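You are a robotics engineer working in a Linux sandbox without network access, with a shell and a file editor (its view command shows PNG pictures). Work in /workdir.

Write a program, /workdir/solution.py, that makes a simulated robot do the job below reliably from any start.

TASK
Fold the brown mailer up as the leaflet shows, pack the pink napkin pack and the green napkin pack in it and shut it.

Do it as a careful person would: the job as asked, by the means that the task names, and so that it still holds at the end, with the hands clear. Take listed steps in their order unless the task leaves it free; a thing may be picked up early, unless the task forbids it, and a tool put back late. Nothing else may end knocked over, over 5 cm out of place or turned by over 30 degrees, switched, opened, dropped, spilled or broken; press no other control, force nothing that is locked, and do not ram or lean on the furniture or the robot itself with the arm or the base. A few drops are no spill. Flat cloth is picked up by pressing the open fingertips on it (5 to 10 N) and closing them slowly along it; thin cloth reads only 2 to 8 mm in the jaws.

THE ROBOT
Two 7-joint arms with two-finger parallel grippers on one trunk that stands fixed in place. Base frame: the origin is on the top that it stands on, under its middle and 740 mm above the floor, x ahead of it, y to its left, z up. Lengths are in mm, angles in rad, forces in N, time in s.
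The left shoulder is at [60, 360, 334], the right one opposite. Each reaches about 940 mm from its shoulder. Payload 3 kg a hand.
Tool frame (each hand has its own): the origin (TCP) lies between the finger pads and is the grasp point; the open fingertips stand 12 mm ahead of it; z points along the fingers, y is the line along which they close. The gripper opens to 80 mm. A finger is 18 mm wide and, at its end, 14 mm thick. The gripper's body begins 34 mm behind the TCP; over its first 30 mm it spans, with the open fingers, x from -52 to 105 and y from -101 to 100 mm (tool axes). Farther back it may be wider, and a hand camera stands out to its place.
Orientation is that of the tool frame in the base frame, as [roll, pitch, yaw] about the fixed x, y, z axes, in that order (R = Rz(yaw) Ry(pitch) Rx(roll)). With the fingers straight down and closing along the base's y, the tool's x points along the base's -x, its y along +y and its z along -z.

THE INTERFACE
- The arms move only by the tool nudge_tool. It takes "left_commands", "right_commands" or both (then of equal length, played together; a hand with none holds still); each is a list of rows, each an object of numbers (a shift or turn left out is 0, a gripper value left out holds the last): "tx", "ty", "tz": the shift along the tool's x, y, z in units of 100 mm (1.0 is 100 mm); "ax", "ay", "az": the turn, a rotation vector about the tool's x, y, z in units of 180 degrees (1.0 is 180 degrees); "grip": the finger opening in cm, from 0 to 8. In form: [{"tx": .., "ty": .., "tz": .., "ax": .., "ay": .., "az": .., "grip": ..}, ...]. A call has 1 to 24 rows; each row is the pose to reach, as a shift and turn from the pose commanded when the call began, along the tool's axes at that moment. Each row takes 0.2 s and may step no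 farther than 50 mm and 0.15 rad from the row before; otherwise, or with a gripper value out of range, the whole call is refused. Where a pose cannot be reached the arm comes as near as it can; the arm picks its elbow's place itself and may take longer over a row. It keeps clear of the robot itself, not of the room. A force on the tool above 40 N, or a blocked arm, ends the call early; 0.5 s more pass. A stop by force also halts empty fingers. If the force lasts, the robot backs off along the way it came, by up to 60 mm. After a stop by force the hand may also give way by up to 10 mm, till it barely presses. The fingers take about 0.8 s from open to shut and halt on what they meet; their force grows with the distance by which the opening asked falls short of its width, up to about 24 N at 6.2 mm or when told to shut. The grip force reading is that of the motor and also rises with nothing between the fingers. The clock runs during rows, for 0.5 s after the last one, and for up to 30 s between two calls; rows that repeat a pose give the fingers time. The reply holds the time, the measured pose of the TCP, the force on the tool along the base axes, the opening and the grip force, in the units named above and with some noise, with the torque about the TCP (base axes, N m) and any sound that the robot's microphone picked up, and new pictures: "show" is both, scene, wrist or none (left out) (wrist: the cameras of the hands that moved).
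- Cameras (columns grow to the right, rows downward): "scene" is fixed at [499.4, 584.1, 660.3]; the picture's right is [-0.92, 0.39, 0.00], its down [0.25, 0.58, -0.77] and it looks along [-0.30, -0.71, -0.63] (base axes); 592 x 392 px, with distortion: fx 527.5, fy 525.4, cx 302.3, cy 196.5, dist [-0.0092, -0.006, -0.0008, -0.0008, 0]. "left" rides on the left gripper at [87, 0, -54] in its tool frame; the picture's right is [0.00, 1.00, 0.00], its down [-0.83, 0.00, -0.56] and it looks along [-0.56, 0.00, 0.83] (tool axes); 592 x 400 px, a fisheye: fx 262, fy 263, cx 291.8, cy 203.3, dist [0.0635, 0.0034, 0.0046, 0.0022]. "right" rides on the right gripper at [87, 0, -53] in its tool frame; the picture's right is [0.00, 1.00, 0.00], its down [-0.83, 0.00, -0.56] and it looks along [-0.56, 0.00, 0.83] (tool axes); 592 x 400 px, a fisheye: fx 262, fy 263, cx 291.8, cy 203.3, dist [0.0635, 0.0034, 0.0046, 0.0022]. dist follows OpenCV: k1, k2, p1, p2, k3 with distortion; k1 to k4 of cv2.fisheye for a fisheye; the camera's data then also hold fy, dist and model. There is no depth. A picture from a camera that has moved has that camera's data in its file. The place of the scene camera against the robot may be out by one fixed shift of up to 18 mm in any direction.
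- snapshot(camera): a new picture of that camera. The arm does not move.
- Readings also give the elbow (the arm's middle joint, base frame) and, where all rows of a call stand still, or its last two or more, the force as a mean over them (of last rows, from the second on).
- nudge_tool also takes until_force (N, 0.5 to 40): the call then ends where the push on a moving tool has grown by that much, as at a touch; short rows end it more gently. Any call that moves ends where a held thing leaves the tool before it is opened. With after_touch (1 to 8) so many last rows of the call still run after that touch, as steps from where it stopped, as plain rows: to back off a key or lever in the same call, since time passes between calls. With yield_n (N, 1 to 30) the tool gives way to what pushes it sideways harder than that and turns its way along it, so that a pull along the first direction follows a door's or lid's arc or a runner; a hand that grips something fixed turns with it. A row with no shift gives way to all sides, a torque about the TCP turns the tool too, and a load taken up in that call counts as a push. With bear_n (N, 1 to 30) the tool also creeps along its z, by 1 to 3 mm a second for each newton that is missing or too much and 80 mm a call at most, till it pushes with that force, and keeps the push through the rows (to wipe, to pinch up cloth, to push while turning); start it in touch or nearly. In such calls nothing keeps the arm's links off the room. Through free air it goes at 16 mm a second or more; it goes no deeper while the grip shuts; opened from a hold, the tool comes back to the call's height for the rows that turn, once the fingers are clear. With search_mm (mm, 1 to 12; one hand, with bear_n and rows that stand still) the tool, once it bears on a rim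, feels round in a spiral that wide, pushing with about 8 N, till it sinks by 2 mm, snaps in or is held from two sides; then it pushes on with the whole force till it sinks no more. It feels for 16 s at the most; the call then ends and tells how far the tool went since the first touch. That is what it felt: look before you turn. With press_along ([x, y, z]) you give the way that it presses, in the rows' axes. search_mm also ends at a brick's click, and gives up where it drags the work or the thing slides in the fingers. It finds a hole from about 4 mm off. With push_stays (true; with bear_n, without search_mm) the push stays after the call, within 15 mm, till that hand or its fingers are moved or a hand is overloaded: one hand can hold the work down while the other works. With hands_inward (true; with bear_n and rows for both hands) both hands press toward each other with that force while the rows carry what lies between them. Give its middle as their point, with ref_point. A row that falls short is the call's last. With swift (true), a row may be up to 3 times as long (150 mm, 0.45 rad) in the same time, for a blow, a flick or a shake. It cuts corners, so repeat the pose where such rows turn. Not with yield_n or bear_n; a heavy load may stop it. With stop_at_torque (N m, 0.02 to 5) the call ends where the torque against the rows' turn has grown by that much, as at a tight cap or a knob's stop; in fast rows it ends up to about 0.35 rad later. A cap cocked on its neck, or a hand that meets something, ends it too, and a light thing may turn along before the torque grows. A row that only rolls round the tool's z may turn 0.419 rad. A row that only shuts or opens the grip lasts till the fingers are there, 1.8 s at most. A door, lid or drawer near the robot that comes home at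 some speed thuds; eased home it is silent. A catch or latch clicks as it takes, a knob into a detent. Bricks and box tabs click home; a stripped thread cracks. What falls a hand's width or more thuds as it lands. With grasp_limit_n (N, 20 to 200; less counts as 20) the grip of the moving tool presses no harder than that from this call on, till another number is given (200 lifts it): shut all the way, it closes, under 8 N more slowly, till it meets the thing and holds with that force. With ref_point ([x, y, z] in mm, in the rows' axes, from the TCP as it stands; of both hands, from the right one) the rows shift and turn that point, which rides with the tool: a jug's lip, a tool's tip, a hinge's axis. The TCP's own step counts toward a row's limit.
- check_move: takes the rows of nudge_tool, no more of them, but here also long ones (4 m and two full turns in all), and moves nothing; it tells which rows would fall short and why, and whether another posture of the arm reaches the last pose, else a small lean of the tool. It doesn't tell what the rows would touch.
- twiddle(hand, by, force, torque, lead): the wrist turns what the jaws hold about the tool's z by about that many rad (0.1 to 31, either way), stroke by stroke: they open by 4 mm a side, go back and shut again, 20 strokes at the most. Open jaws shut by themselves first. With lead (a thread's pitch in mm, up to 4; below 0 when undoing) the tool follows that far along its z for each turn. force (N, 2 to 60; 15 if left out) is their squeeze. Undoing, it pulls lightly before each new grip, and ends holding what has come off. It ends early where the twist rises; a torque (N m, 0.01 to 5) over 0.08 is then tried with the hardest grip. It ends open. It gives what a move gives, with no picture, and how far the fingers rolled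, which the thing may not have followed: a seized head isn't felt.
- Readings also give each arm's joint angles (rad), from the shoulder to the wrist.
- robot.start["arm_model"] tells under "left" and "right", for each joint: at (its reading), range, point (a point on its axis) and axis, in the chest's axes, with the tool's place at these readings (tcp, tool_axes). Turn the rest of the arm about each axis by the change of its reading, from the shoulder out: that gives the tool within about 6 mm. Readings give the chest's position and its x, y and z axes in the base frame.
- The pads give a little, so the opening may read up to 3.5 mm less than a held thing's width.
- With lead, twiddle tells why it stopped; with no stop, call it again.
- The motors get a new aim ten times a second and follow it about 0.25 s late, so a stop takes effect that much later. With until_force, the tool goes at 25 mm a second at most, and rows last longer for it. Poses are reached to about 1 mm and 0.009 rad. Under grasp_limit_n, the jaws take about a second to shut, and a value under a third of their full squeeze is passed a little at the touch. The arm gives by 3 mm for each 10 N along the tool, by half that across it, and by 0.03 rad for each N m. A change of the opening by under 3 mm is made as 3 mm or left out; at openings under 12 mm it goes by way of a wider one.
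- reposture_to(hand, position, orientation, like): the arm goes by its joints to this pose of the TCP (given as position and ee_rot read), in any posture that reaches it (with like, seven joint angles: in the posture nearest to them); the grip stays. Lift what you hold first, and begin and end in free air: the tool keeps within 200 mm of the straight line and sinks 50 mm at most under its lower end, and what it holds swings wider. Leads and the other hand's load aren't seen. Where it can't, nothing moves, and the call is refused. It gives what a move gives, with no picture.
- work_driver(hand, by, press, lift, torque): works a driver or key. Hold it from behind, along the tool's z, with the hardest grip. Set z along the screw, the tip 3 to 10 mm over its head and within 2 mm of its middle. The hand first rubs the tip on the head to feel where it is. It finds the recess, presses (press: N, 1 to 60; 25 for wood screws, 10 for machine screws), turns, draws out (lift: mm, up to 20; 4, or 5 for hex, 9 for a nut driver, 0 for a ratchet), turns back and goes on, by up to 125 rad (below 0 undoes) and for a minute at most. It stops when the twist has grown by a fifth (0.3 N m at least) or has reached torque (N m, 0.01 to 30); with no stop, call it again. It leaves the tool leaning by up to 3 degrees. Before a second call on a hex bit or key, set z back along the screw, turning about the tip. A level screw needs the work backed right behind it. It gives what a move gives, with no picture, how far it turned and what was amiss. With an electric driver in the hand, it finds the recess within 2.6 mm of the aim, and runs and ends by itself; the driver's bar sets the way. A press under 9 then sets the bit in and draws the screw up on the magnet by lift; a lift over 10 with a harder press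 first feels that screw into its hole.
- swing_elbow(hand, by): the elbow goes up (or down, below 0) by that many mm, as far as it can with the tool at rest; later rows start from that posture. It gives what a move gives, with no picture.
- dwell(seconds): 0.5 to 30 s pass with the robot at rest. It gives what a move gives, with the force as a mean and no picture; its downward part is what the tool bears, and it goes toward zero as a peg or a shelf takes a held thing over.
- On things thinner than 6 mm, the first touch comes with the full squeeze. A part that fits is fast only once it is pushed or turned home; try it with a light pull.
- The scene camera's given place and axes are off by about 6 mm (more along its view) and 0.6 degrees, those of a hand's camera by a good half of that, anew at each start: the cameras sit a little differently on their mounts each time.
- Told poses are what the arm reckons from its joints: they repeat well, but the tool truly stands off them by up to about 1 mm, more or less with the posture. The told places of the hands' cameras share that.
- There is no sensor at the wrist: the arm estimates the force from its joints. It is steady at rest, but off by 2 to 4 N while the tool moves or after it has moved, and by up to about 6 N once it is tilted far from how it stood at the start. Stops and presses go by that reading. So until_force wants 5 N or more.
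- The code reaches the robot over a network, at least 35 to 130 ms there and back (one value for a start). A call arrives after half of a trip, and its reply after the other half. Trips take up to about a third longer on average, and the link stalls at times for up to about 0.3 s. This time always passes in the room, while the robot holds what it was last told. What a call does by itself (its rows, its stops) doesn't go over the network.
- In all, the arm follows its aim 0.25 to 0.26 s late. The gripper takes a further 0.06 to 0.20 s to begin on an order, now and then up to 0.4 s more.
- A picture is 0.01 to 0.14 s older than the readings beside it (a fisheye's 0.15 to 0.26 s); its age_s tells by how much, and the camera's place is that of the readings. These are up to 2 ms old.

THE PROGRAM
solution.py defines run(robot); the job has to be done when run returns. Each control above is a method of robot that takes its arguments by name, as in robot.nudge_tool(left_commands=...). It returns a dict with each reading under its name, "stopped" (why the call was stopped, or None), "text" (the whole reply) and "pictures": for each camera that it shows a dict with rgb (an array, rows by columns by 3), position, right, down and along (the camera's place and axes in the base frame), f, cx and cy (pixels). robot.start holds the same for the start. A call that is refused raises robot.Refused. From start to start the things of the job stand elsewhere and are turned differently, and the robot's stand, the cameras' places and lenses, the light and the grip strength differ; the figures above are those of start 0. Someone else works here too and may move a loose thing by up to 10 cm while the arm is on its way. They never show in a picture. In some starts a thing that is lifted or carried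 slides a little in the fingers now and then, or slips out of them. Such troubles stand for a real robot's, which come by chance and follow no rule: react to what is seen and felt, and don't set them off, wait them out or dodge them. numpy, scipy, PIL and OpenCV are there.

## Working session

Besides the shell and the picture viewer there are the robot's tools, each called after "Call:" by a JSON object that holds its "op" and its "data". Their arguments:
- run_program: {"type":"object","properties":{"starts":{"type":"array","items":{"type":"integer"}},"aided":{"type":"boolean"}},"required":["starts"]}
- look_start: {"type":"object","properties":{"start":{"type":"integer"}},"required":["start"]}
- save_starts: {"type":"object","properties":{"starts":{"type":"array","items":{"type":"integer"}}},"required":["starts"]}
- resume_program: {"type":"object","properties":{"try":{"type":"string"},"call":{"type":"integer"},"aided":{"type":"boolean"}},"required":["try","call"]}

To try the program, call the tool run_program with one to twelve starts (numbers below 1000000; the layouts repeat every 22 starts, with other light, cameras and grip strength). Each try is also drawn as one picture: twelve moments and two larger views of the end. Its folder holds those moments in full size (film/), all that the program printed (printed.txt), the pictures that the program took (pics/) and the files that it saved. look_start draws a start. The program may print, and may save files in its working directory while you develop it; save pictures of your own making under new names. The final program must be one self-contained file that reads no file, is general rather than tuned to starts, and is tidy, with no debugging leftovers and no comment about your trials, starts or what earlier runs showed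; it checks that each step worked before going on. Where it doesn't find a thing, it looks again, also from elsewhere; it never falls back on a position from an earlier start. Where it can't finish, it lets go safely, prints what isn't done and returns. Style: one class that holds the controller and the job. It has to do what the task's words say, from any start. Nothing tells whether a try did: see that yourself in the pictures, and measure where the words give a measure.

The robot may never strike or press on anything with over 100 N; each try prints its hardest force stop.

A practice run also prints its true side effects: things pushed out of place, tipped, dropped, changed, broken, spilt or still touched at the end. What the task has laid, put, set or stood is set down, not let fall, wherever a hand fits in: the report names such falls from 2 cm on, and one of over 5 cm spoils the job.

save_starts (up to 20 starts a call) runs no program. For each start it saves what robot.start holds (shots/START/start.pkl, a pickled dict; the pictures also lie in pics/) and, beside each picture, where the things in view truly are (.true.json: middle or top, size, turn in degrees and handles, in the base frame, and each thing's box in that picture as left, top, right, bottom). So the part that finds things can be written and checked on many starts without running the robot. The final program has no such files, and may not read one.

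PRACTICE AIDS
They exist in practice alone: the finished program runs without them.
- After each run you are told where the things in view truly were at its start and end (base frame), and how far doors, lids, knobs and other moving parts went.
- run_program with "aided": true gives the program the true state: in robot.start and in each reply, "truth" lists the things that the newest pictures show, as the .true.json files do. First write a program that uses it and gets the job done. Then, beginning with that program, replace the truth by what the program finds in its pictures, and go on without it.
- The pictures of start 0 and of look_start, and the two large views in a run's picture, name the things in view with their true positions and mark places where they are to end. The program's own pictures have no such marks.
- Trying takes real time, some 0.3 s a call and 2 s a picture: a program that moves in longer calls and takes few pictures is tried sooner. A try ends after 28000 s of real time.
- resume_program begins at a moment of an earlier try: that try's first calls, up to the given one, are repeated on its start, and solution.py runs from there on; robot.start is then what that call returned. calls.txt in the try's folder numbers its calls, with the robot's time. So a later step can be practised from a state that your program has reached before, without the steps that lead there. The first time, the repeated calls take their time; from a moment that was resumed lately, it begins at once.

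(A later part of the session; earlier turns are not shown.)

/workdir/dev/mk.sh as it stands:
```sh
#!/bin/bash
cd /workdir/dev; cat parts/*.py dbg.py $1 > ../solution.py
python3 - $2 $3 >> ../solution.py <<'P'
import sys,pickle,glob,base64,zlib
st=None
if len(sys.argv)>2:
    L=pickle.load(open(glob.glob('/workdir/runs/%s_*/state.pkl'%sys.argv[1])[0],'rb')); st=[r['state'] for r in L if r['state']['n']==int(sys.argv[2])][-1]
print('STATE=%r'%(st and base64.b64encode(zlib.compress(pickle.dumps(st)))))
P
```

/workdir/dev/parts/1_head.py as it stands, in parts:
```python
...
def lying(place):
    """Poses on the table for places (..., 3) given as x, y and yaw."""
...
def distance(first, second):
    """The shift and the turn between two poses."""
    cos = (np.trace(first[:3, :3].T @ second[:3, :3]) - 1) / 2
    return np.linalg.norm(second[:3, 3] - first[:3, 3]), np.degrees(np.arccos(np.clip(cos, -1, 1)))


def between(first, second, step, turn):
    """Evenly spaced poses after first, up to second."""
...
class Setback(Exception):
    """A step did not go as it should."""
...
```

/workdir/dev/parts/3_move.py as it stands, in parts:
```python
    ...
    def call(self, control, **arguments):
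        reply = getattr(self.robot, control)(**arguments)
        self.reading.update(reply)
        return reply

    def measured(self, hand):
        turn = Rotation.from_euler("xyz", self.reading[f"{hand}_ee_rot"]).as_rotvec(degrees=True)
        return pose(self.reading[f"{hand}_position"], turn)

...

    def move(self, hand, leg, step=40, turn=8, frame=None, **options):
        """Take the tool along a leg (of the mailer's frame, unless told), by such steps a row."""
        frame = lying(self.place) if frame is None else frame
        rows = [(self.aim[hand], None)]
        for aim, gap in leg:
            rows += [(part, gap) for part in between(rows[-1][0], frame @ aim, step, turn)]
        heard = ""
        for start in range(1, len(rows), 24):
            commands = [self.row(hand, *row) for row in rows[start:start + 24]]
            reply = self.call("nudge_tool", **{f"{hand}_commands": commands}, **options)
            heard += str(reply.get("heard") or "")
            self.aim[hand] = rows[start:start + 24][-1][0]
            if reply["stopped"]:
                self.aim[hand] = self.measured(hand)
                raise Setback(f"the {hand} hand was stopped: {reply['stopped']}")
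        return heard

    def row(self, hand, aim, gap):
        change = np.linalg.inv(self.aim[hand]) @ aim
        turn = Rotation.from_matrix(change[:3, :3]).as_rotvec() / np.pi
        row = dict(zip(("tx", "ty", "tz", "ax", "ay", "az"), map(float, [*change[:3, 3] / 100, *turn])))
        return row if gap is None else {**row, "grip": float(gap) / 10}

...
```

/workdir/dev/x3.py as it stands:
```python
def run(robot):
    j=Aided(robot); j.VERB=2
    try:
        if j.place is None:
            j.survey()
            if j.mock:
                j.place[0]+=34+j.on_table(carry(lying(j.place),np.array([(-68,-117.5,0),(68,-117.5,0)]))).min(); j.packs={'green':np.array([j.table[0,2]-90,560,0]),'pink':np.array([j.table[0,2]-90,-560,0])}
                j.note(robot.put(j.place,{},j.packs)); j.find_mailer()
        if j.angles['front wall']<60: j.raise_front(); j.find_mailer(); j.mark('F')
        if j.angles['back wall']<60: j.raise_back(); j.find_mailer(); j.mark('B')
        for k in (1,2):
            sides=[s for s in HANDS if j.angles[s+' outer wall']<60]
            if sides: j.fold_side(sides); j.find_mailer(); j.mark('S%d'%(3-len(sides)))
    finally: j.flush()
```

Call:
{"op": "resume_program", "data": {"try": "030_start18", "call": 58, "aided": true}}

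```text
start 18: the program crashed; ended at 293 s after 46 calls; force stops 0; side effects: mailer front is still touched; mailer left side is still touched; mailer left inner is still touched; picture: runs/033_start18/film.png
truly, at the start (base frame, mm): brown mailer middle [273.0, -32.0, 2.0], turned 86.0 degrees; pink napkin pack middle [264.0, -484.0, 8.0], turned -18.0 degrees; brown mailer inside top [269.0, -32.0, 3.0], turned 86.0 degrees; green napkin pack middle [283.0, 312.0, 8.0], turned -13.0 degrees; brown mailer right front ear middle [369.0, 82.0, 2.0], turned to -0.0 degrees (shut 90.0, open 0.0); brown mailer front wall middle [361.0, -38.0, 2.0], turned to 0.0 degrees (shut 90.0, open 0.0); brown mailer left front ear middle [352.0, -159.0, 2.0], turned to -0.0 degrees (shut 90.0, open 0.0); brown mailer right wall top middle [285.0, 128.0, 2.0], turned to 0.0 degrees (shut 90.0, open 0.0); brown mailer right inner wall middle [287.0, 161.0, 2.0], turned to 0.0 degrees (shut 90.0, open 0.0); brown mailer right outer wall middle [282.0, 96.0, 2.0], turned to -0.0 degrees (shut 90.0, open 0.0); brown mailer left inner wall middle [260.0, -225.0, 2.0], turned to 0.0 degrees (shut 90.0, open 0.0); brown mailer left wall top middle [262.0, -193.0, 2.0], turned to 0.0 degrees (shut 90.0, open 0.0); brown mailer left outer wall middle [264.0, -160.0, 2.0], turned to -0.0 degrees (shut 90.0, open 0.0)
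truly, at the end (base frame, mm): brown mailer middle [364.0, 0.0, 2.0], turned -135.0 degrees; pink napkin pack middle [264.0, -484.0, 8.0], turned -18.0 degrees; brown mailer inside top [367.0, -3.0, 3.0], turned -135.0 degrees; green napkin pack middle [284.0, 313.0, 8.0], turned -11.0 degrees; brown mailer left inner wall middle [424.0, 60.0, 36.0], turned to 104.0 degrees (shut 90.0, open 0.0); brown mailer left outer wall middle [434.0, 69.0, 31.0], turned to 89.6 degrees (shut 90.0, open 0.0); brown mailer left front ear middle [408.0, 90.0, 30.0], turned to 89.5 degrees (shut 90.0, open 0.0); brown mailer left wall top middle [432.0, 67.0, 62.0], turned to 60.9 degrees (shut 90.0, open 0.0); brown mailer left back ear middle [458.0, 41.0, 33.0], turned to 90.1 degrees (shut 90.0, open 0.0); brown mailer right front ear middle [236.0, -43.0, 30.0], turned to -4.4 degrees (shut 90.0, open 0.0); brown mailer front wall middle [322.0, 41.0, 31.0], turned to 90.1 degrees (shut 90.0, open 0.0); brown mailer right outer wall middle [274.0, -91.0, 2.0], turned to 0.2 degrees (shut 90.0, open 0.0); brown mailer right wall top middle [251.0, -115.0, 2.0], turned to -0.5 degrees (shut 90.0, open 0.0); brown mailer back wall middle [409.0, -45.0, 31.0], turned to 81.6 degrees (shut 90.0, open 0.0); brown mailer left lid wing middle [490.0, 28.0, 118.0], turned to 0.4 degrees (shut 90.0, open 0.0); brown mailer right back ear middle [324.0, -131.0, 29.0], turned to -1.0 degrees (shut 90.0, open 0.0)
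truly, parts that move: brown mailer right front ear turns from 90 (shut) to 0 (open) degrees: -0 at the start, -4.4 to -0 on the way, -4.4 at the end; brown mailer front wall turns from 90 (shut) to 0 (open) degrees: 0 at the start, 0 to 90.1 on the way, 90.1 at the end; brown mailer left front ear turns from 90 (shut) to 0 (open) degrees: -0 at the start, -4.4 to 151.4 on the way, 89.5 at the end; brown mailer right wall top turns from 90 (shut) to 0 (open) degrees: 0 at the start, -0.5 to 0 on the way, -0.5 at the end; brown mailer right inner wall turns from 90 (shut) to 0 (open) degrees: 0 at the start, 0 to 0.6 on the way, 0.6 at the end; brown mailer right outer wall turns from 90 (shut) to 0 (open) degrees: -0 at the start, -0 to 0.2 on the way, 0.2 at the end; brown mailer left inner wall turns from 90 (shut) to 0 (open) degrees: 0 at the start, 0 to 104.5 on the way, 104 at the end; brown mailer left wall top turns from 90 (shut) to 0 (open) degrees: 0 at the start, 0 to 76.1 on the way, 60.9 at the end
state at 58 [1, 0]
haul left [369.   1. -60.] [367.    0.5 -97.5] [ 365.    0. -135.]
   posture left off 0.12 False
   posture left off 0.07 False
64 take_wall M+0+0+0  |l F-0,2,0 w56.4
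65 hold M-1+1+0 fw=90 bw=78 |l F-1,1,0 w2.9
66 grip M-1+1+0  |l F-1,1,0 w2.9
68 haul M-1-4-75 bw=73 |l F-1,1,0 w2.9
69 leave_wall M+0+0+0 fw=83 |l F-1,-0,-0 w55.9
70 leave_wall M+0+0+0  |l F-0,-0,-1 w55.9
prepared left [ 365.    0. -135.] swivels [-0.7, 0.3, 0.7, 0.0, 0.3] gap 33
   posture right off 0.12 False
   posture right off 0.21 True
76 take_wall M+0+0+0  |r F1,0,1 w55.9
77 hold M+0+0+0 fw=90 |r F2,-2,-1 w2.9
78 grip M+0+0+0  |r F-0,-2,-1 w2.9
79 fold_side M+0+0+0  |r F2,-1,10 w2.9 e4
81 fold_flap M+0+0+0  |l F-1,1,-0 w0.0
82 fold M+1+1-1 lfe=151 |l F-1,0,-0 w0.0
84 away M+0+0+0 lfe=88 |l F-1,-1,-0 w0.0
87 fold_flap M+0+0+0 lbe=3 |l F1,1,-1 w79.8
89 fold M+0+0+0 bw=81 lbe=150 |l F-2,0,1 w79.8
91 away M+0+0+0 bw=80 lbe=86 |l F-1,-0,-1 w80.1
93 push_wall M+0+0+0 bw=78 |l F-1,0,-1 w54.1
95 push M+0+0+0 low=64 lwt=7 liw=6 |l F-2,-1,-1 w54.1
97 away M+0+0+0 low=34 lwt=1 liw=1 |l F1,-1,-2 w54.1
99 fold_side M+0+0+0  |l F-1,-1,-1 w0.0
100 lift M+0+0+0 lfe=89 lbe=89 low=87 lwt=5 liw=4 |l F-2,-1,1 w0.0
101 fold M+0+0+0 lbe=91 low=82 lwt=76 liw=19 |l F-1,0,4 w69.9
102 down M+0+0+0 bw=80 lbe=89 low=88 lwt=64 liw=86 |l F1,-1,3 w49.9
103 fold_side M-1+1+0 lbe=90 lwt=63 liw=94 |l F-2,-2,2 w30.7
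104 fold_side M+1-0+0 lwt=61 liw=104 |l F-2,-0,0 w23.1
Traceback (most recent call last):
  File "solution.py", line 917, in run
    if sides: j.fold_side(sides); j.find_mailer(); j.mark('S%d'%(3-len(sides)))
              ~~~~~~~~~~~^^^^^^^
  File "solution.py", line 824, in fold_side
    heard += self.move(hand, [aim] * 3, step=1.2, turn=2)
             ~~~~~~~~~^^^^^^^^^^^^^^^^^^^^^^^^^^^^^^^^^^^
  File "solution.py", line 877, in move
    try: r=super().move(hand,leg,*a,**k)
           ~~~~~~~~~~~~^^^^^^^^^^^^^^^^^
  File "solution.py", line 454, in move
    raise Setback(f"the {hand} hand was stopped: {reply['stopped']}")
<run_path>.Setback: the left hand was stopped: stopped in row 4 (left hand): the held thing left the tool; the commanded pose is now the measured one
```

```bash
cd /workdir/dev; python3 - <<'E'
s=open('parts/3_move.py').read()
a=s.index('    def move(self'); b=s.index('    def row(self')
s=s[:a]+'''    def move(self, hand, leg, step=40, turn=8, frame=None, laden=False, **options):
        """Take the tool along a leg (of the mailer's frame, unless told), by such steps a row.

        Gives what was heard. Unless the hand is laden, card may come and go between its fingers.
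        """
        frame = lying(self.place) if frame is None else frame
        rows = [(self.aim[hand], None)]
        for aim, gap in leg:
            rows += [(part, gap) for part in between(rows[-1][0], frame @ aim, step, turn)]
        rows, heard = rows[1:], ""
        while rows:
            batch = rows[:24]
            reply = self.call("nudge_tool", **{f"{hand}_commands": [self.row(hand, *row) for row in batch]}, **options)
            heard += str(reply.get("heard") or "")
            stop = reply["stopped"]
            if stop:
                self.aim[hand] = self.measured(hand)
                if laden or "left the tool" not in stop:
                    raise Setback(f"the {hand} hand was {stop}")
                rows = rows[np.argmin([sum(distance(self.aim[hand], aim)) for aim, _ in batch]):]
                continue
            self.aim[hand], rows = batch[-1][0], rows[24:]
            give = 5 + 0.4 * np.linalg.norm(reply[f"{hand}_contact_force"])
            if distance(self.aim[hand], self.measured(hand))[0] > give:
                self.aim[hand] = self.measured(hand)
                raise Setback(f"the {hand} hand fell short of its aim")
        return heard

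'''+s[b:]
open('parts/3_move.py','w').write(s)
E
./mk.sh x3.py 033 71; sed -n 68,72p ../runs/033_start18/calls.txt
```

```text
68 192.7 s nudge_tool
69 194.1 s nudge_tool
70 195.4 s nudge_tool
71 195.5 s snapshot
72 199.6 s reposture_to
```

Call:
{"op": "resume_program", "data": {"try": "033_start18", "call": 71, "aided": true}}

```text
start 18: the program ran to its end; ended at 440 s after 88 calls; force stops 0; side effects: none; picture: runs/034_start18/film.png
truly, at the start (base frame, mm): brown mailer middle [273.0, -32.0, 2.0], turned 86.0 degrees; pink napkin pack middle [264.0, -484.0, 8.0], turned -18.0 degrees; brown mailer inside top [269.0, -32.0, 3.0], turned 86.0 degrees; green napkin pack middle [283.0, 312.0, 8.0], turned -13.0 degrees; brown mailer right front ear middle [369.0, 82.0, 2.0], turned to -0.0 degrees (shut 90.0, open 0.0); brown mailer front wall middle [361.0, -38.0, 2.0], turned to 0.0 degrees (shut 90.0, open 0.0); brown mailer left front ear middle [352.0, -159.0, 2.0], turned to -0.0 degrees (shut 90.0, open 0.0); brown mailer right wall top middle [285.0, 128.0, 2.0], turned to 0.0 degrees (shut 90.0, open 0.0); brown mailer right inner wall middle [287.0, 161.0, 2.0], turned to 0.0 degrees (shut 90.0, open 0.0); brown mailer right outer wall middle [282.0, 96.0, 2.0], turned to -0.0 degrees (shut 90.0, open 0.0); brown mailer left inner wall middle [260.0, -225.0, 2.0], turned to 0.0 degrees (shut 90.0, open 0.0); brown mailer left wall top middle [262.0, -193.0, 2.0], turned to 0.0 degrees (shut 90.0, open 0.0); brown mailer left outer wall middle [264.0, -160.0, 2.0], turned to -0.0 degrees (shut 90.0, open 0.0)
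truly, at the end (base frame, mm): brown mailer middle [354.0, -12.0, 2.0], turned -135.0 degrees; pink napkin pack middle [264.0, -484.0, 8.0], turned -18.0 degrees; brown mailer inside top [356.0, -15.0, 3.0], turned -135.0 degrees; green napkin pack middle [284.0, 313.0, 8.0], turned -11.0 degrees; brown mailer front wall middle [309.0, 32.0, 31.0], turned to 82.9 degrees (shut 90.0, open 0.0); brown mailer right front ear middle [222.0, -52.0, 29.0], turned to -4.3 degrees (shut 90.0, open 0.0); brown mailer right outer wall middle [263.0, -103.0, 2.0], turned to 0.6 degrees (shut 90.0, open 0.0); brown mailer right wall top middle [240.0, -126.0, 2.0], turned to -0.1 degrees (shut 90.0, open 0.0); brown mailer right lid wing middle [339.0, -151.0, 115.0], turned to 0.1 degrees (shut 90.0, open 0.0); brown mailer back wall middle [401.0, -60.0, 30.0], turned to 72.6 degrees (shut 90.0, open 0.0); brown mailer lid middle [415.0, -74.0, 114.0], turned to 6.4 degrees (shut 90.0, open 0.0); brown mailer right back ear middle [316.0, -146.0, 28.0], turned to -0.8 degrees (shut 90.0, open 0.0); brown mailer left front ear middle [396.0, 81.0, 33.0], turned to 87.0 degrees (shut 90.0, open 0.0); brown mailer right inner wall middle [217.0, -149.0, 3.0], turned to 0.5 degrees (shut 90.0, open 0.0); brown mailer left inner wall middle [442.0, 76.0, 72.0], turned to 73.9 degrees (shut 90.0, open 0.0); brown mailer tuck flap middle [426.0, -85.0, 196.0], turned to 1.2 degrees (shut 90.0, open 0.0)
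truly, parts that move: brown mailer right front ear turns from 90 (shut) to 0 (open) degrees: -0 at the start, -4.4 to -0 on the way, -4.3 at the end; brown mailer front wall turns from 90 (shut) to 0 (open) degrees: 0 at the start, 0 to 90 on the way, 82.9 at the end; brown mailer left front ear turns from 90 (shut) to 0 (open) degrees: -0 at the start, -4.4 to 155 on the way, 87 at the end; brown mailer right wall top turns from 90 (shut) to 0 (open) degrees: 0 at the start, -0.5 to 0 on the way, -0.1 at the end; brown mailer right inner wall turns from 90 (shut) to 0 (open) degrees: 0 at the start, 0 to 0.6 on the way, 0.5 at the end; brown mailer right outer wall turns from 90 (shut) to 0 (open) degrees: -0 at the start, -0 to 1 on the way, 0.6 at the end; brown mailer left inner wall turns from 90 (shut) to 0 (open) degrees: 0 at the start, 0 to 126.6 on the way, 73.9 at the end; brown mailer left wall top turns from 90 (shut) to 0 (open) degrees: 0 at the start, -15.4 to 75.7 on the way, 9 at the end
.1
97 away M+1+1+0 low=34 lwt=1 liw=1 |l F1,-1,-2 w54.1
99 fold_side M+1+1+0  |l F-2,0,-0 w0.0
100 lift M+1+1+0 lbe=89 low=87 lwt=5 liw=4 |l F-0,-1,-0 w0.0
101 fold M+1-0+0 lbe=87 low=81 lwt=76 liw=20 |l F1,1,2 w69.7
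102 down M+1+1+0 bw=80 lbe=89 low=88 lwt=63 liw=87 |l F0,-1,2 w49.9
103 fold_side M+0+0+0 lwt=60 liw=98 |l F-3,-2,0 w30.2
104 fold_side M+1-0+0 liw=106 |l F1,-1,2 w23.4
106 fold_side M+1-0+0 bw=82 liw=101 |l F1,-1,1 w26.5
107 fold_side M+1-0+0 low=90 lwt=62 liw=114 |l F-0,1,-1 w12.0
108 fold_side M+1-1+0 liw=119 |l F3,-0,-0 w10.7
109 fold_side M+1-1+0  |l F3,-1,-1 w9.6
110 fold_side M+1-1+0 liw=117 |l F3,-1,2 w8.8
111 loose M+1-0+0 low=88 lwt=57 liw=97 |l F0,-0,-0 w50.7
112 away M+1-0+0 lbe=85 low=52 lwt=39 liw=69 |l F-0,-1,-0 w50.4
114 leave_wall M+1-0+0 fw=83 bw=77 |r F1,-2,-2 w56.2 e3
115 leave_wall M+1-0+0  |r F0,1,-2 w56.2 e3
== S1: call 116 t322 cpu10
prepared left [ 364.   -1. -135.] swivels [-0.7, 0.3, 1.1, 0.0, 0.3] gap 32
   posture right off 0.12 False
120 take_wall M+0+0+0  |r F3,0,0 w56.2
121 hold M+1+1+0 fw=90 |r F0,-2,0 w2.9
122 grip M+1+1+0  |r F0,-2,-0 w2.9
123 fold_side M+1+1+0  |r F2,-1,11 w2.9 e4
125 fold_flap M+1+1+0  |l F0,-0,-0 w0.0
126 fold M+42+16-15 fw=87 bw=75 low=71 liw=66 |l F-33,4,3 w0.0 e13
128 away M+14-0+0 tilt1 fw=90 bw=73 lbe=84 low=51 lwt=29 liw=54 |l F0,2,-1 w0.0
131 fold_flap M+14-0+0 tilt1  |l F0,1,-1 w80.1
133 fold M+32+6-8 lfe=150 lbe=99 low=92 lwt=49 |l F-27,8,2 w74.6 e12
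135 away M+15+1+0 bw=75 lfe=92 lbe=80 low=53 lwt=39 liw=63 |l F-1,0,-1 w80.1
137 push_wall M+15+1+0  |l F-0,1,-1 w54.1
139 push M+15+1+0 bw=73 |l F-1,2,-1 w54.1
141 away M+15+1+0  |l F1,1,-1 w54.1
143 fold_side M+15+1+0  |l F-3,-1,0 w0.0
144 lift M+15+1+0  |l F-2,0,-1 w0.0
145 fold M+15+1+0  |l F-1,-0,0 w69.9
146 down M+16+1+0 liw=72 |l F-1,-2,3 w49.9
147 fold_side M+18+1+0 lfe=90 lbe=100 low=64 lwt=-6 liw=116 |l F-6,-3,12 w35.9 e5
148 fold_side M+16+1+0  |l F-2,-3,12 w35.6 e5
149 fold_side M+18+1+0 lbe=85 low=56 lwt=-8 liw=118 |l F-7,-0,3 w35.6 e2
150 fold_side M+17-0+0 lfe=88 low=52 lwt=-11 liw=120 |l F-5,-0,0 w35.4 e2
151 fold_side M+16+1+0 lfe=86 low=50 lwt=-13 liw=122 |l F-4,0,0 w35.4
152 fold_side M+16+1+0 liw=125 |l F-5,-0,-0 w34.3
153 fold_side M+16+1+0 lbe=89 low=54 lwt=-15 |l F-2,-0,-0 w34.1
154 loose M+15+1+0 low=52 lwt=13 liw=101 |l F-0,0,-0 w50.2
155 away M+15+1+0 lbe=85 lwt=9 liw=74 |l F-0,1,1 w50.2
157 leave_wall M+15+1+0 fw=83 low=46 |r F-0,0,-1 w55.4
158 leave_wall M+15+1+0  |r F1,1,0 w55.4
== S1: call 159 t440 cpu23
```

```bash
cd /workdir; grep -il "click" runs/*/printed.txt; for f in $(grep -il "click" runs/*/printed.txt); do echo $f; grep -i -B14 -A6 "click" $f | cut -c1-230 | head -50; done; cat dev/e9.py
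```

```text
def run(robot):
    b=Bot(robot); b.look(); b.setM(); P=b.P
    L,R='left','right'; RX=(0,-1,0); X=-70
    p=b.tip(L); b.to(L,P([p[0],p[1],12]),step=4); b.to(L,P([105,35,9])); b.to(L,P([105,35,-3]),step=1); b.rep('hold',L)
    def arc(t,r=47,lean=45):
        t=np.radians(t); l=np.radians(lean); n=np.array([0,-np.sin(t),-np.cos(t)])
        return b.on(np.array([X,-59-r*np.cos(t),1.5+r*np.sin(t)])+1.5*n,n,(0,np.sin(l),-np.cos(l)),RX)
    def go(a,c,**kw): b.path(R,[arc(t,lean=np.interp(t,[120,170],[45,25])) for t in np.linspace(a,c,8)],step=10,**kw)
    b.to(R,arc(45),step=10)
    for top,w in ((137,0),(137,4),(137,8),(137,16),(137,30),(137,60),(137,60)):
        go(60,top)
        while w>0: b.wait(min(w,30)); w-=30
        b.rep('top %d'%top,R); 
        go(top,55); b.rep('rel',R)
    b.look()
```

```bash
cd /workdir; ls runs; grep -il "click" runs/*/*.txt; for r in 012 013 014 015 016 017; do d=$(ls -d runs/${r}_*); echo "== $d"; grep -c . $d/printed.txt; grep -n "liw\|riw" $d/printed.txt | tail -12 | cut -c1-250; done
```

```text
003_start19
004_start20
005_start18
006_start18
007_start18
009_start18
010_start18
011_start18
012_start18
013_start18
014_start18
015_start18
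016_start18
017_start18
018_start18
019_start18
020_start18
021_start18
022_start18
023_start18
024_start1
024_start18
024_start4
025_start1
025_start18
026_start18
027_start18
028_start1
028_start18
028_start8
029_start18
029_start8
030_start18
031_start18
032_start18
033_start18
034_start18
== runs/012_start18
41
== runs/013_start18
19
== runs/014_start18
33
== runs/015_start18
18
== runs/016_start18
15
== runs/017_start18
11
```

```bash
cd /workdir; for r in 012 013 014 015; do d=$(ls -d runs/${r}_*); echo "== $d"; tail -14 $d/printed.txt | cut -c1-200; done; cat dev/e7.py dev/e8.py
```

```text
== runs/012_start18
STOP stopped in row 8 (right hand): the force on the tool passed its limit at 62 N (the readings are from after the stop); the commanded pose is now the measured one
rel t55 M [ 0.1 -1.   2. ] 85.0 0  | r [ -79.3 -108.3   10.8] F [0.  1.9 5.7]
arc 60 t59 M [ 0.1 -1.   2. ] 86.0 0  | r [-79.6 -86.   31.8] F [-0.6 -0.6 -0.7]
rel t62 M [ 0.3 -3.   2. ] 86.0 0  | r [ -79.3 -110.4    8.2] F [-0.6  9.  21.9]
arc 75 t65 M [ 0.3 -3.   2. ] 86.0 0  | r [-80.4 -72.1  37. ] F [-0.7 -0.5 -2.1]
rel t68 M [ 0.3 -4.   2. ] 86.0 0  | r [ -79.1 -110.5    8.3] F [-1.3  9.5 22.9]
arc 90 t72 M [ 0.3 -4.   2. ] 86.0 0  | r [-79.8 -57.3  39.6] F [ 0.9 -1.2  0.3]
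rel t75 M [ 0.5 -6.   2. ] 86.0 0  | r [ -79.  -110.8    8.4] F [-2.1 10.5 24. ]
arc 100 t79 M [ 0.5 -6.   2. ] 86.0 0  | r [-79.9 -47.5  38.2] F [-1.   1.1  0.5]
rel t82 M [-0.2 -9.1  2. ] 86.0 0  | r [ -79.2 -111.2    8.4] F [-1.   9.3 22.9]
arc 110 t86 M [-0.2 -9.1  2. ] 86.0 0  | r [-79.6 -37.7  35.7] F [ 0.5  0.1 -0.5]
rel t90 M [ -0. -11.   2.] 86.0 0  | r [ -79.3 -110.3    8.2] F [ 0.5  9.6 23.8]
rel t101 M [ -1.2 -20.2   2. ] 87.0 0  | r [ -79.3 -124.6    8.1] F [-0.4  3.4  7.4]
rel t112 M [ -1.2 -20.2   2. ] 87.0 0  | r [ -79.3 -124.6    8.1] F [-0.4  3.4  7.4]
== runs/013_start18
STOP stopped in row 4 (left hand): the force on the tool passed its limit at 40 N (the readings are from after the stop); the commanded pose is now the measured one
drag 3 t23 M [ -2.8 -17.2   2. ] 86.0 0  | l [-1.  17.9  3.8] F [ 1.9 -1.5  0. ]
STOP stopped in row 6 (left hand): the force on the tool passed its limit at 40 N (the readings are from after the stop); the commanded pose is now the measured one
drag 4 t26 M [ -3.2 -26.3   2. ] 86.0 0  | l [0.4 2.4 3.9] F [ 1.4 -0.7  1.4]
STOP stopped in row 9 (left hand): the force on the tool passed its limit at 40 N (the readings are from after the stop); the commanded pose is now the measured one
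drag 2 t30 M [ -5.7 -33.5   2. ] 86.0 0  | l [-0.9 -9.7  3.9] F [ 1.  -0.2  1. ]
drag 2 t34 M [ -6.8 -46.6   2. ] 86.0 0  | l [ -0.8 -28.5   3.6] F [ 2.7  3.1 11.6]
STOP stopped in row 7 (left hand): the force on the tool passed its limit at 40 N (the readings are from after the stop); the commanded pose is now the measured one
drag 2 t36 M [ -7.3 -53.6   2. ] 86.0 0  | l [ -0.7 -38.8   3.6] F [ 0.4 -0.8  1.4]
STOP stopped in row 10 (left hand): the force on the tool passed its limit at 40 N (the readings are from after the stop); the commanded pose is now the measured one
drag 2 t40 M [ -7.6 -62.7   2. ] 85.0 0  | l [ -0.3 -51.6   3.7] F [ 1.  -0.3  1.3]
STOP stopped in row 3 (left hand): the force on the tool passed its limit at 40 N (the readings are from after the stop); the commanded pose is now the measured one
drag 2 t42 M [ -7.6 -63.7   2. ] 85.0 0  | l [ -1.4 -54.2   3.5] F [0.5 0.  0.9]
[336. -44.   0.]
== runs/014_start18
arc 45 t104 M [-0.1  1.   3. ] 85.0 2 bw=2 fw=41 | r [-80.2 -96.5  29.1] F [-1.2 -3.7 -3.1]
rel t107 M [-0.1  1.   2. ] 85.0 0 fw=19 | r [ -79.2 -113.2  -17. ] F [-0.3  2.7  0.3]
arc 60 t113 M [-1.3  3.9  2. ] 84.0 0 bw=0 fw=57 | r [-80.9 -84.3  34. ] F [-1.8 -5.9 -2.7]
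rel t116 M [-1.2  2.9  2. ] 84.0 0 fw=28 | r [ -79.9 -109.3    4.9] F [-0.6  2.1  0.9]
arc 75 t119 M [-1.3  4.9  2. ] 83.0 0 fw=74 | r [-80.9 -70.6  39.8] F [-1.2 -4.4 -3.5]
rel t123 M [-1.3  3.9  2. ] 83.0 0 fw=38 | r [ -79.8 -108.9    4.6] F [1.2 1.6 0.7]
arc 90 t127 M [-1.5  6.9  2. ] 82.0 0 fw=89 | r [-80.9 -55.9  41.9] F [-3.  -2.9 -2.3]
rel t130 M [-1.4  5.9  2. ] 82.0 0 fw=46 | r [ -79.7 -109.1    5.2] F [-0.5  1.9  1.6]
arc 100 t135 M [-1.9 12.9  2. ] 79.0 0 fw=91 | r [-80.9 -45.5  41.8] F [-2.8 -3.5  2.2]
rel t138 M [-1.9 12.9  2. ] 79.0 0 fw=49 | r [ -79.5 -108.7    4.7] F [-1.5  2.3  1.8]
arc 110 t143 M [-1.9 12.9  2. ] 79.0 0 fw=102 | r [-79.3 -37.   39.8] F [ 0.4 -5.2  3.9]
rel t147 M [-1.9 12.9  2. ] 79.0 0 fw=54 | r [ -80.1 -108.7    5. ] F [-0.5  2.   0.3]
rel t158 M [-1.9 12.9  2. ] 79.0 0 fw=54 | r [ -80.  -120.2    8.8] F [0.6 2.9 0.3]
rel t169 M [-1.9 12.9  2. ] 79.0 0 fw=54 | r [ -80.  -120.2    8.8] F [0.6 2.9 0.3]
== runs/015_start18
rel t124 M [-1.1  0.9  2. ] 84.0 0 fw=62 rbe=1 rlw=1 rwt=1 | r [-70.5 -94.1  34.2] F [-0.7  1.6  0.2]
top 120 t141 M [-1.1  0.9  2. ] 84.0 0 fw=118 rbe=1 rlw=1 rwt=1 | r [-70.7 -39.5  43.9] F [-0.8 -3.9  0.7]
rel t144 M [-1.1  0.9  2. ] 84.0 0 fw=70 rbe=1 rlw=1 rwt=1 | r [-70.8 -94.   34.2] F [-0.4  2.7  0.5]
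top 140 t147 M [-2.1  0.8  2. ] 84.0 0 fw=137 lfe=-4 rbe=1 rfe=-4 rwt=1 | r [-70.1 -26.3  35.2] F [ 1.  -4.4  2.7]
rel t151 M [-2.1  0.8  2. ] 84.0 0 fw=75 lfe=-1 rbe=1 rfe=-1 rlw=1 rwt=1 | r [-70.6 -94.2  33.9] F [0.3 3.3 0.6]
top 155 t155 M [-2.1  0.8  2. ] 84.0 0 fw=145 lfe=-21 rbe=1 rfe=-21 rwt=1 | r [-70.3 -21.5  29.8] F [-0.  -5.4 14.5]
rel t158 M [-2.1  0.8  2. ] 84.0 0 fw=80 lfe=-10 rbe=1 rfe=-10 rlw=1 rwt=1 | r [-70.5 -93.8  33.7] F [-0.5  2.  -0.6]
top 165 t162 M [-2.1  0.8  2. ] 84.0 0 fw=151 lfe=-41 rbe=1 rfe=-41 rwt=1 | r [-70.2 -19.   25.1] F [-2.7 -4.9 22.5]
rel t165 M [-2.1  0.8  2. ] 84.0 0 fw=84 lfe=-26 rbe=1 rfe=-26 rlw=1 rwt=1 | r [-70.6 -93.9  34. ] F [-0.9  1.5  2.4]
top 172 t169 M [-2.1  0.8  2. ] 84.0 0 fw=157 lfe=-60 rbe=1 rfe=-65 rwt=1 | r [-69.8 -16.8  20.9] F [-3.1 -2.  23.8]
rel t173 M [-2.1  0.8  2. ] 84.0 0 fw=88 lfe=-29 rbe=1 rfe=-31 rlw=1 rwt=1 | r [-70.9 -94.   34.3] F [1.8 3.6 1. ]
top 178 t177 M [-2.1  0.8  2. ] 84.0 0 fw=158 lfe=-60 rbe=1 rfe=-68 rwt=1 | r [-69.9 -16.5  20.2] F [-2.8  1.1 36.6]
rel t180 M [-2.1  0.8  2. ] 84.0 0 fw=91 lfe=-31 rbe=1 rfe=-34 rlw=1 rwt=1 | r [-70.4 -93.8  34.2] F [-0.4  1.9 -0.1]
rel t201 M [-2.1  0.8  2. ] 84.0 0 fw=91 lfe=-31 rbe=1 rfe=-34 rlw=1 rwt=1 | r [-70.4 -93.8  34.4] F [-0.2  1.6  0.1]
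def run(robot):
    b=Bot(robot); b.setM(); P=b.P
    L,R='left','right'
    def F(tag,h=R):
        b.take(robot.dwell(seconds=.5)); b.rep(tag,h)
    RX=(0,-1,0); X=-80
    b.to(R,P([X,-330,150],x=RX,g=0))
    b.to(L,P([0,45,150])); b.to(L,P([0,45,9]),step=20); b.to(L,P([0,45,0.5]),step=1,show='scene'); b.rep('hold',L)
    y=45
    for st,n in ((1,15),(2,20),(3,30),(4,30),(2,20),(2,20),(2,20),(2,20),(2,20)):
        n=min(n,392-b.truth['brown mailer']['centre'][0])
        if n<3: break
        y-=n; r=b.to(L,P([0,y,0.5]),step=st); b.rep('drag %d'%st,L)
        if r['stopped']:
            y=b.tip(L)[1]; b.to(L,P([0,y,0.5]),step=1)
    b.to(L,P([0,y,12]),step=5,show='scene'); b.setM(); print(b.Mo)
    if b.Mo[0]<380: return
    b.to(L,P([65,25,9])); b.to(L,P([65,25,-1]),step=1); b.rep('hold',L)
    def arc(t,r=57,under=0,lean=0):
        t=np.radians(t); l=np.radians(lean)
        z=np.array([0,np.sin(l),-np.cos(l)]); n=np.array([0,np.cos(l),np.sin(l)])
        return P(np.array([X,-59-r*np.cos(t),1.7+r*np.sin(t)])-8.8*n+z*under,z,RX)
    b.to(R,arc(-10,r=90,lean=55,under=12));r=b.to(R,arc(-10,r=59,lean=55,under=12),step=4,show='both'); F('under')
    if r['stopped']: return
    for top in (5,10,20,30,45):
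        b.path(R,[arc(t,r=59,under=12,lean=55) for t in np.linspace(0,top,3)],step=4); F('arc %d'%top)
        b.path(R,[arc(t,r=59,under=12,lean=55) for t in np.linspace(top,-5,3)],step=8); F('rel')
    b.path(R,[arc(t,r=59,under=12,lean=55) for t in np.linspace(0,30,3)],step=4)
    for top in (60,75,90,100,110):
        b.path(R,[arc(t,r=57,under=15,lean=45) for t in np.linspace(30,top,5)],step=8,show='scene' if top==110 else None); F('arc %d'%top)
        b.path(R,[arc(t,r=58,under=15,lean=45) for t in np.linspace(top,20,5)],step=12); F('rel')
    b.to(R,arc(20,r=70,under=15,lean=45),show='both')
    b.take(robot.dwell(seconds=10)); b.rep('rel',R)
    b.take(robot.dwell(seconds=10)); b.rep('rel',R)
def run(robot):
    b=Bot(robot); b.setM(); P=b.P
    L,R='left','right'
    def F(tag,h=R):
        b.take(robot.dwell(seconds=.5)); b.rep(tag,h)
    RX=(0,-1,0); X=-80
    b.to(L,P([0,45,9])); b.to(L,P([0,45,2.2]),step=1); b.rep('hold',L)
    y=45
    for st,n in ((2,20),(4,30),(6,30),(2,20),(2,20),(2,20),(2,20),(2,20),(2,20),(2,20)):
        n=min(n,394-b.truth['brown mailer']['centre'][0])
        if n<5: break
        y-=n; r=b.to(L,P([0,y,2.2]),step=st); b.rep('drag %d'%st,L)
        if r['stopped']:
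            y=b.tip(L)[1]; b.to(L,P([0,y,2.2]),step=1)
    b.to(L,P([0,y,12]),step=5,show='scene'); b.setM(); print(b.Mo)
    if b.Mo[0]<380: return
    b.to(L,P([65,25,9])); b.to(L,P([65,25,-1]),step=1); b.rep('hold',L)
    def arc(t,r=57,under=0,lean=0):
        t=np.radians(t); l=np.radians(lean)
        z=np.array([0,np.sin(l),-np.cos(l)]); n=np.array([0,np.cos(l),np.sin(l)])
        return P(np.array([X,-59-r*np.cos(t),1.7+r*np.sin(t)])-8.8*n+z*under,z,RX)
    b.to(R,P([X,-200,120],x=RX)); b.to(R,arc(-10,r=90,lean=55,under=12));r=b.to(R,arc(-10,r=59,lean=55,under=12),step=4,show='both'); F('under')
    if r['stopped']: return
    for top in (5,10,20,30,45):
        b.path(R,[arc(t,r=59,under=12,lean=55) for t in np.linspace(0,top,3)],step=4); F('arc %d'%top)
        b.path(R,[arc(t,r=59,under=12,lean=55) for t in np.linspace(top,-5,3)],step=8); F('rel')
    b.path(R,[arc(t,r=59,under=12,lean=55) for t in np.linspace(0,30,3)],step=4)
    for top in (60,75,90,100,110):
        b.path(R,[arc(t,r=57,under=15,lean=45) for t in np.linspace(30,top,5)],step=8,show='scene' if top==110 else None); F('arc %d'%top)
        b.path(R,[arc(t,r=58,under=15,lean=45) for t in np.linspace(top,20,5)],step=12); F('rel')
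    b.to(R,arc(20,r=70,under=15,lean=45),show='both')
    b.take(robot.dwell(seconds=10)); b.rep('rel',R)
    b.take(robot.dwell(seconds=10)); b.rep('rel',R)
```

```bash
cd /workdir; for r in 017 018 019 020 021; do d=$(ls -d runs/${r}_*); echo "== $d"; grep -i "rwt\|rlw" $d/printed.txt | tail -16 | cut -c1-190; done; tail -22 dev/e10.py; cat dev/e11.py
```

```text
== runs/017_start18
== runs/018_start18
k 70 t157 M [0. 0. 2.] 84.0 0 fw=80 lfe=-1 rbe=1 rfe=-1 rlw=1 rwt=1 | r [-69.7 -83.5  42.5] F [-0.1  0.9 -1.7]
k 78 t160 M [0. 0. 2.] 84.0 0 fw=80 lfe=-1 rbe=1 rfe=-1 rlw=1 rwt=1 | r [-69.2 -77.6  45.9] F [-1.1 -0.4 -1.6]
k 86 t162 M [0. 0. 2.] 84.0 0 fw=88 lfe=-1 rbe=1 rfe=-1 rlw=1 rwt=1 | r [-69.  -70.2  48.7] F [ 2.   0.3 -1.9]
k 94 t165 M [0. 0. 2.] 84.0 0 fw=96 lfe=-1 rbe=1 rfe=-1 rlw=1 rwt=1 | r [-69.  -62.8  49.2] F [-0.3  0.5 -1.7]
k 102 t167 M [0. 0. 2.] 84.0 0 fw=103 lfe=-1 rbe=1 rfe=-1 rlw=1 rwt=1 | r [-69.3 -55.3  49.8] F [ 0.9 -0.6 -1.5]
k 115 t170 M [0. 0. 2.] 84.0 0 fw=116 lfe=-1 rbe=1 rfe=-1 rwt=1 | r [-69.1 -43.3  46.7] F [ 0.5 -0.8  1.2]
k 130 t173 M [0. 0. 2.] 84.0 0 fw=130 lfe=-1 rbe=1 rfe=-1 rwt=1 | r [-69.1 -31.1  40.4] F [ 0.4 -2.2  1.4]
hold t190 M [0. 0. 2.] 84.0 0 fw=80 lfe=-1 rfe=-1 rwt=1 | r [-43.4  51.5   5.5] F [-0.8  1.9 15.8]
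ear t202 M [0. 0. 2.] 84.0 0 fw=87 lfe=-1 rbe=1 rfe=123 rwt=1 | l [ 87.5 -19.9  28.5] F [ 2.5  0.2 -0.5]
ear rel t206 M [0. 0. 2.] 84.0 0 fw=79 lfe=-1 rbe=1 rfe=71 rlw=1 rwt=1 | l [136.7 -46.2  88.4] F [ 1.1  0.2 -1.7]
touch t215 M [-1.  -0.1  2. ] 84.0 0 fw=79 lfe=-1 rbe=1 rfe=71 rlw=1 rwt=0 | l [233.9  -0.1   1.1] F [ 0.9 -1.4 -0.2]
bite t217 M [-1.1  0.9  2. ] 84.0 0 fw=79 lfe=-1 rbe=1 rfe=71 rlw=1 rwt=0 | l [233.4  -0.    2.3] F [ 1.9 -1.7 -0.6]
lift t219 M [-2.1  0.8  2. ] 84.0 0 fw=79 lfe=-1 rfe=71 row=0 rwt=0 | l [224.5   0.3  27.8] F [ 0.3 -0.5 -1.4]
lift t221 M [-2.1  0.8  2. ] 84.0 0 fw=79 lfe=-1 rfe=71 row=0 rwt=0 | l [206.5   0.1  49.6] F [ 1.6  0.2 -1.3]
lift t224 M [-2.1  0.8  2. ] 84.0 0 fw=79 lfe=-1 rbe=1 rfe=71 row=0 rwt=0 | l [158.3  -0.3  78.4] F [ 2.2 -0.6 -2.2]
lift t226 M [-2.1  0.8  2. ] 84.0 0 fw=79 lfe=-1 rbe=1 rfe=71 row=0 rwt=0 | l [124.2   0.1  84.6] F [ 1.4  0.7 -3.9]
== runs/019_start18
hold t214 M [0. 0. 2.] 84.0 0 fw=79 lfe=-1 liw=0 lwt=-1 rbe=1 rfe=71 rlw=1 rwt=1 | r [-172.2    0.2    4. ] F [ 1.3 -0.3  2.1]
down t221 M [0. 0. 2.] 84.0 0 fw=79 lfe=-1 rbe=1 rfe=71 rlw=1 rwt=1 | l [237.3  -0.2   1.5] F [0.6 0.4 0.8]
bite0 t222 M [-1.  -0.1  2. ] 84.0 0 fw=79 lfe=-1 rbe=1 rfe=71 rlw=1 rwt=1 | l [233.9  -0.1   1.4] F [ 1.6 -0.3  0.7]
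bite1.5 t223 M [-2.1  0.8  2. ] 84.0 0 fw=79 lfe=-1 rbe=1 rfe=71 rlw=1 rwt=0 | l [232.2   0.2   1.4] F [ 1.8 -0.4  0.5]
bite3 t224 M [-3.1  0.7  2. ] 84.0 0 fw=79 lfe=-1 rbe=1 rfe=71 rlw=1 | l [230.7   0.    1.3] F [ 2.6 -0.5  0.6]
lift2 t225 M [-5.1  0.5  2. ] 84.0 0 fw=79 lfe=-1 rbe=1 rfe=71 rlw=1 row=1 | l [229.9   0.3   4.1] F [1.4 0.5 0.6]
lift4 t226 M [-5.1  0.5  2. ] 84.0 0 fw=79 lfe=-1 rbe=1 rfe=71 rlw=1 row=1 | l [229.7   0.1   7.9] F [ 0.4 -0.8 -0.4]
lift7 t228 M [-5.1  0.5  2. ] 84.0 0 fw=79 lfe=-1 rbe=1 rfe=71 rlw=1 row=1 | l [227.5   0.2  13.4] F [ 2.5 -0.6 -1.2]
lift10 t229 M [-5.1  0.5  2. ] 84.0 0 fw=79 lfe=-1 rbe=1 rfe=71 rlw=1 row=1 | l [225.8  -0.2  18.5] F [ 0.6 -0.9 -0.7]
== runs/020_start18
bear t214 M [0. 0. 2.] 84.0 0 fw=79 lfe=-1 rbe=1 rfe=71 rwt=1 | r [-172.1   -0.     3.5] F [-3.   3.3 19.5]
down t221 M [0. 0. 2.] 84.0 0 fw=79 lfe=-1 liw=0 rbe=1 rfe=71 rwt=1 | l [237.1  -0.2   1.6] F [0.5 0.2 1.1]
bite0 t223 M [0. 0. 2.] 84.0 0 fw=79 lfe=-1 liw=0 rbe=1 rfe=71 rwt=1 | l [234.1  -0.4   1.6] F [ 2.5 -0.   1.8]
lift2 t226 M [-1.  -0.1  2. ] 84.0 0 fw=79 lfe=-1 liw=1 lwt=-0 rbe=1 rfe=71 riw=1 row=1 rwt=1 | l [232.9   0.    4.4] F [10.4 -0.5  0.3]
lift4 t227 M [-1.  -0.1  2. ] 84.0 0 fw=79 lfe=-1 liw=1 lwt=-1 rbe=1 rfe=71 riw=2 row=2 rwt=2 | l [231.8  -0.5   8.3] F [ 9.8 -1.5  0.2]
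lift7 t228 M [-1.  -0.1  2. ] 84.0 0 fw=79 lfe=-1 liw=1 lwt=-1 rbe=1 rfe=71 riw=7 rwt=7 | l [230.7  -0.7  13.8] F [9.1 1.  0.5]
lift10 t229 M [-1.  -0.1  2. ] 84.0 0 fw=79 lfe=-1 liw=1 lwt=-1 rbe=1 rfe=71 riw=10 rwt=10 | l [229.   -1.1  18.5] F [10.  -0.5  1.2]
lift t231 M [-1.  -0.1  2. ] 84.0 0 fw=79 lfe=-1 liw=1 lwt=-1 rbe=1 rfe=71 riw=19 row=1 rwt=19 | l [218.3  -1.   33.9] F [4.7 0.4 0.4]
lift t233 M [-1.  -0.1  2. ] 85.0 0 fw=79 lfe=-1 liw=1 lwt=-0 rbe=1 rfe=71 riw=24 row=7 rwt=40 | l [188.5  -0.8  59. ] F [ 4.3  0.4 -0.8]
lift t235 M [-1.  -0.1  3. ] 85.0 1 fw=79 lbe=1 lfe=-1 liw=1 llw=0 low=1 lwt=-0 rbe=1 rfe=71 riw=23 row=14 rwt=59 | l [157.3   0.3  76.4] F [ 2.4 -0.4 -2.5]
== runs/021_start18
bear t242 M [0.9 1.1 2. ] 84.0 0 fw=89 lfe=-1 rbe=1 rfe=86 riw=4 row=8 rwt=4 | r [-71.8 -58.4  14.8] F [-1.5  4.  14.8]
lowered t242 M [0.9 1.1 2. ] 84.0 0 fw=89 lfe=-1 rbe=1 rfe=86 riw=4 row=8 rwt=4 | l [225.8  -8.2   9.2] F [ 0.9  0.2 -1.8]
lift16 t243 M [0.9 1.1 2. ] 84.0 0 fw=89 lfe=-1 rbe=1 rfe=86 riw=9 row=11 rwt=9 | l [219.   -8.3  25.3] F [ 1.5  0.7 -1.9]
lift30 t244 M [0.9 1.1 2. ] 84.0 0 fw=89 lfe=-1 rbe=1 rfe=86 riw=10 row=22 rwt=11 | l [204.6  -8.1  47.6] F [ 4.7  0.5 -2.3]
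lift50 t246 M [0.9 1.1 2. ] 84.0 0 fw=89 lfe=-1 rbe=1 rfe=86 riw=7 row=45 rwt=8 | l [176.9  -7.8  73.2] F [ 1.1  0.2 -0.6]
up t248 M [0.9 1.1 2. ] 84.0 0 fw=89 lfe=-1 rbe=1 rfe=89 riw=5 row=87 rwt=6 | l [108.9  -8.2  98.3] F [ 1.3 -1.5 -0.5]
over135 t250 M [0.9 1.1 2. ] 84.0 0 fw=89 lfe=-1 rbe=1 rfe=90 riw=12 row=90 rwt=34 | l [80.2 -8.3 90.9] F [ 3.8 -1.   0.3]
over178 t253 M [0.9 1.1 2. ] 84.0 0 fw=90 lfe=-1 rbe=1 rfe=89 riw=10 row=81 rwt=86 | l [95.5 -8.6 66.5] F [ 1.5 -1.1  2. ]
down t255 M [0.9 1.1 2. ] 84.0 0 fw=90 lfe=-1 rbe=1 rfe=89 riw=36 row=88 rwt=95 | l [91.3 -8.9 32.3] F [1.1 0.  3.9]
g50 w49.9 t259 M [1.  0.1 2. ] 84.0 0 fw=90 lfe=-1 rbe=1 rfe=90 riw=48 row=89 rwt=98 | l [94.1 -8.8 27. ] F [-0.6 -0.4  1.6]
g30 w30.4 t261 M [2.  0.2 2. ] 84.0 0 fw=90 lfe=-1 rbe=1 rfe=90 riw=61 row=89 rwt=98 | l [93.7 -7.8 24.2] F [-1.7  0.3  0.7]
g20 w21.8 t264 M [3.  0.3 2. ] 84.0 0 fw=90 lfe=-1 rbe=1 rfe=90 riw=64 row=89 rwt=97 | l [92.3 -8.8 24.9] F [-5.  -0.3  2.2]
g14 w19.2 t266 M [3.  0.3 2. ] 84.0 0 fw=90 lfe=-1 rbe=1 rfe=90 riw=76 row=89 rwt=88 | l [93.2 -9.1 25.3] F [-2.4  1.6  2.1]
g10 w19.0 t268 M [3.  0.3 2. ] 84.0 0 fw=90 lfe=-1 rbe=1 rfe=90 riw=77 row=89 rwt=87 | l [93.3 -9.2 25.3] F [-2.3  1.5  2.2]
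g6 w19.0 t270 M [3.  0.3 2. ] 84.0 0 fw=90 lfe=-1 rbe=1 rfe=90 riw=79 row=89 rwt=86 | l [93.3 -9.2 25.3] F [-2.1  1.5  2.4]
end t277 M [3.  0.3 2. ] 84.0 0 fw=90 lfe=-1 rbe=1 rfe=86 riw=46 row=50 rwt=57 | l [ 94.2  -8.1 113.9] F [ 1.3 -0.9 -0.3]
    for t in (70,78,86,94,102,115,130):
        b.to(R,arc(t),step=3); b.wait(); b.rep('k %d'%t,R)
    b.path(R,[arc(t) for t in (110,90,60)]); b.up(R,120); b.up(L,120)
    b.to(L,P([170,-60,130],x=RX,g=0),turn=.14) if 0 else None
    b.to(L,P([175,-90,130],z=(-.3,0,-1),x=(1,0,0),g=0))
    b.to(R,P([-45,52,130],x=(-1,0,0),z=(.25,0,-1),g=40)); b.hold(R,(-45,52),x=(-1,0,0),z=(.25,0,-1),g=40,depth=-1,over=12)
    # ear
    def ear(t,r=42):
        t=np.radians(t); n=np.array([np.sin(t),-np.cos(t),0])
        return b.on(np.array([94.8+r*np.cos(t),-64+r*np.sin(t),28])+1.5*n,n,(-.3,0,-1),(1,0,0))
    b.to(L,ear(-20),step=20); b.path(L,[ear(t) for t in range(0,121,15)],step=6); b.wait(4); b.rep('ear',L)
    b.path(L,[ear(t) for t in range(105,44,-15)]); b.up(L,60); b.look(); b.rep('ear rel',L)
    # side flap
    FX=(0,-1,0)
    def side(t,bite,dz=0,lean=0,r=121.3):
        t=np.radians(t); l=np.radians(lean); z=np.array([-np.sin(l),0,-np.cos(l)]); n=np.array([-np.cos(l),0,np.sin(l)])
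        return P(np.array([98.2+(r-bite)*np.cos(t),0,1.5+(r-bite)*np.sin(t)+dz])-14*n,z,FX)
    b.to(L,P([240,0,90],x=FX)); b.to(L,side(0,-6,6),step=20); b.to(L,side(0,-4),step=1); b.to(L,side(0,4),step=.6,until_force=5); b.rep('touch',L); e=b.tip(L)[0]-14-98.2; side.__defaults__=(0,0,e); b.to(L,side(0,1.6),step=.7); b.rep('bite',L)
    b.path(L,[side(t,1.8+t/8,lean=t*1.5) for t in (5,10,15)],step=4,show='wrist'); b.rep('lift',L)
    b.path(L,[side(t,1.8+t/5,lean=min(45,t*1.5)) for t in (20,25,30)],step=4); b.rep('lift',L)
    b.path(L,[side(t,1.8+t/3,lean=45) for t in (40,50,60)],step=6,show='scene'); b.rep('lift',L)
    b.path(L,[side(t,1.8+t/3,lean=45) for t in (70,80)],step=6,show='scene'); b.rep('lift',L)
def run(robot):
    b=Bot(robot); b.look(); b.setM(); P=b.P
    L,R='left','right'
    b.up(R,110); b.to(R,P([-172,0,110],x=(-1,0,0),g=40)); b.bear(R,(-172,0),x=(-1,0,0),g=40)
    FX=(0,-1,0)
    def side(t,bite,dz=0,lean=0,r=121.3):
        t=np.radians(t); l=np.radians(lean); z=np.array([-np.sin(l),0,-np.cos(l)]); n=np.array([-np.cos(l),0,np.sin(l)])
        return P(np.array([98.2+(r-bite)*np.cos(t),0,1.2+(r-bite)*np.sin(t)+dz])-14*n,z,FX)
    b.to(L,P([240,0,90],x=FX)); b.to(L,side(0,-6,6),step=20); b.to(L,side(0,-4),step=1); b.rep('down',L)
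    for k in (0,1.5,3):
        b.to(L,side(0,k),step=1); b.rep('bite%g'%k,L); print(b.last['right_contact_force'],b.tip(R))
    for t in (2,4,7,10):
        b.to(L,side(t,3+t/6,lean=t*1.5),step=2); b.rep('lift%d'%t,L)
    b.path(L,[side(t,3+t/5,lean=min(45,t*1.5)) for t in (15,20)],step=4,show='wrist'); b.rep('lift',L)
    b.path(L,[side(t,3+t/3,lean=45) for t in (30,40)],step=6,show='scene'); b.rep('lift',L)
    b.path(L,[side(t,3+t/3,lean=45) for t in (50,60)],step=6,show='scene'); b.rep('lift',L)
```

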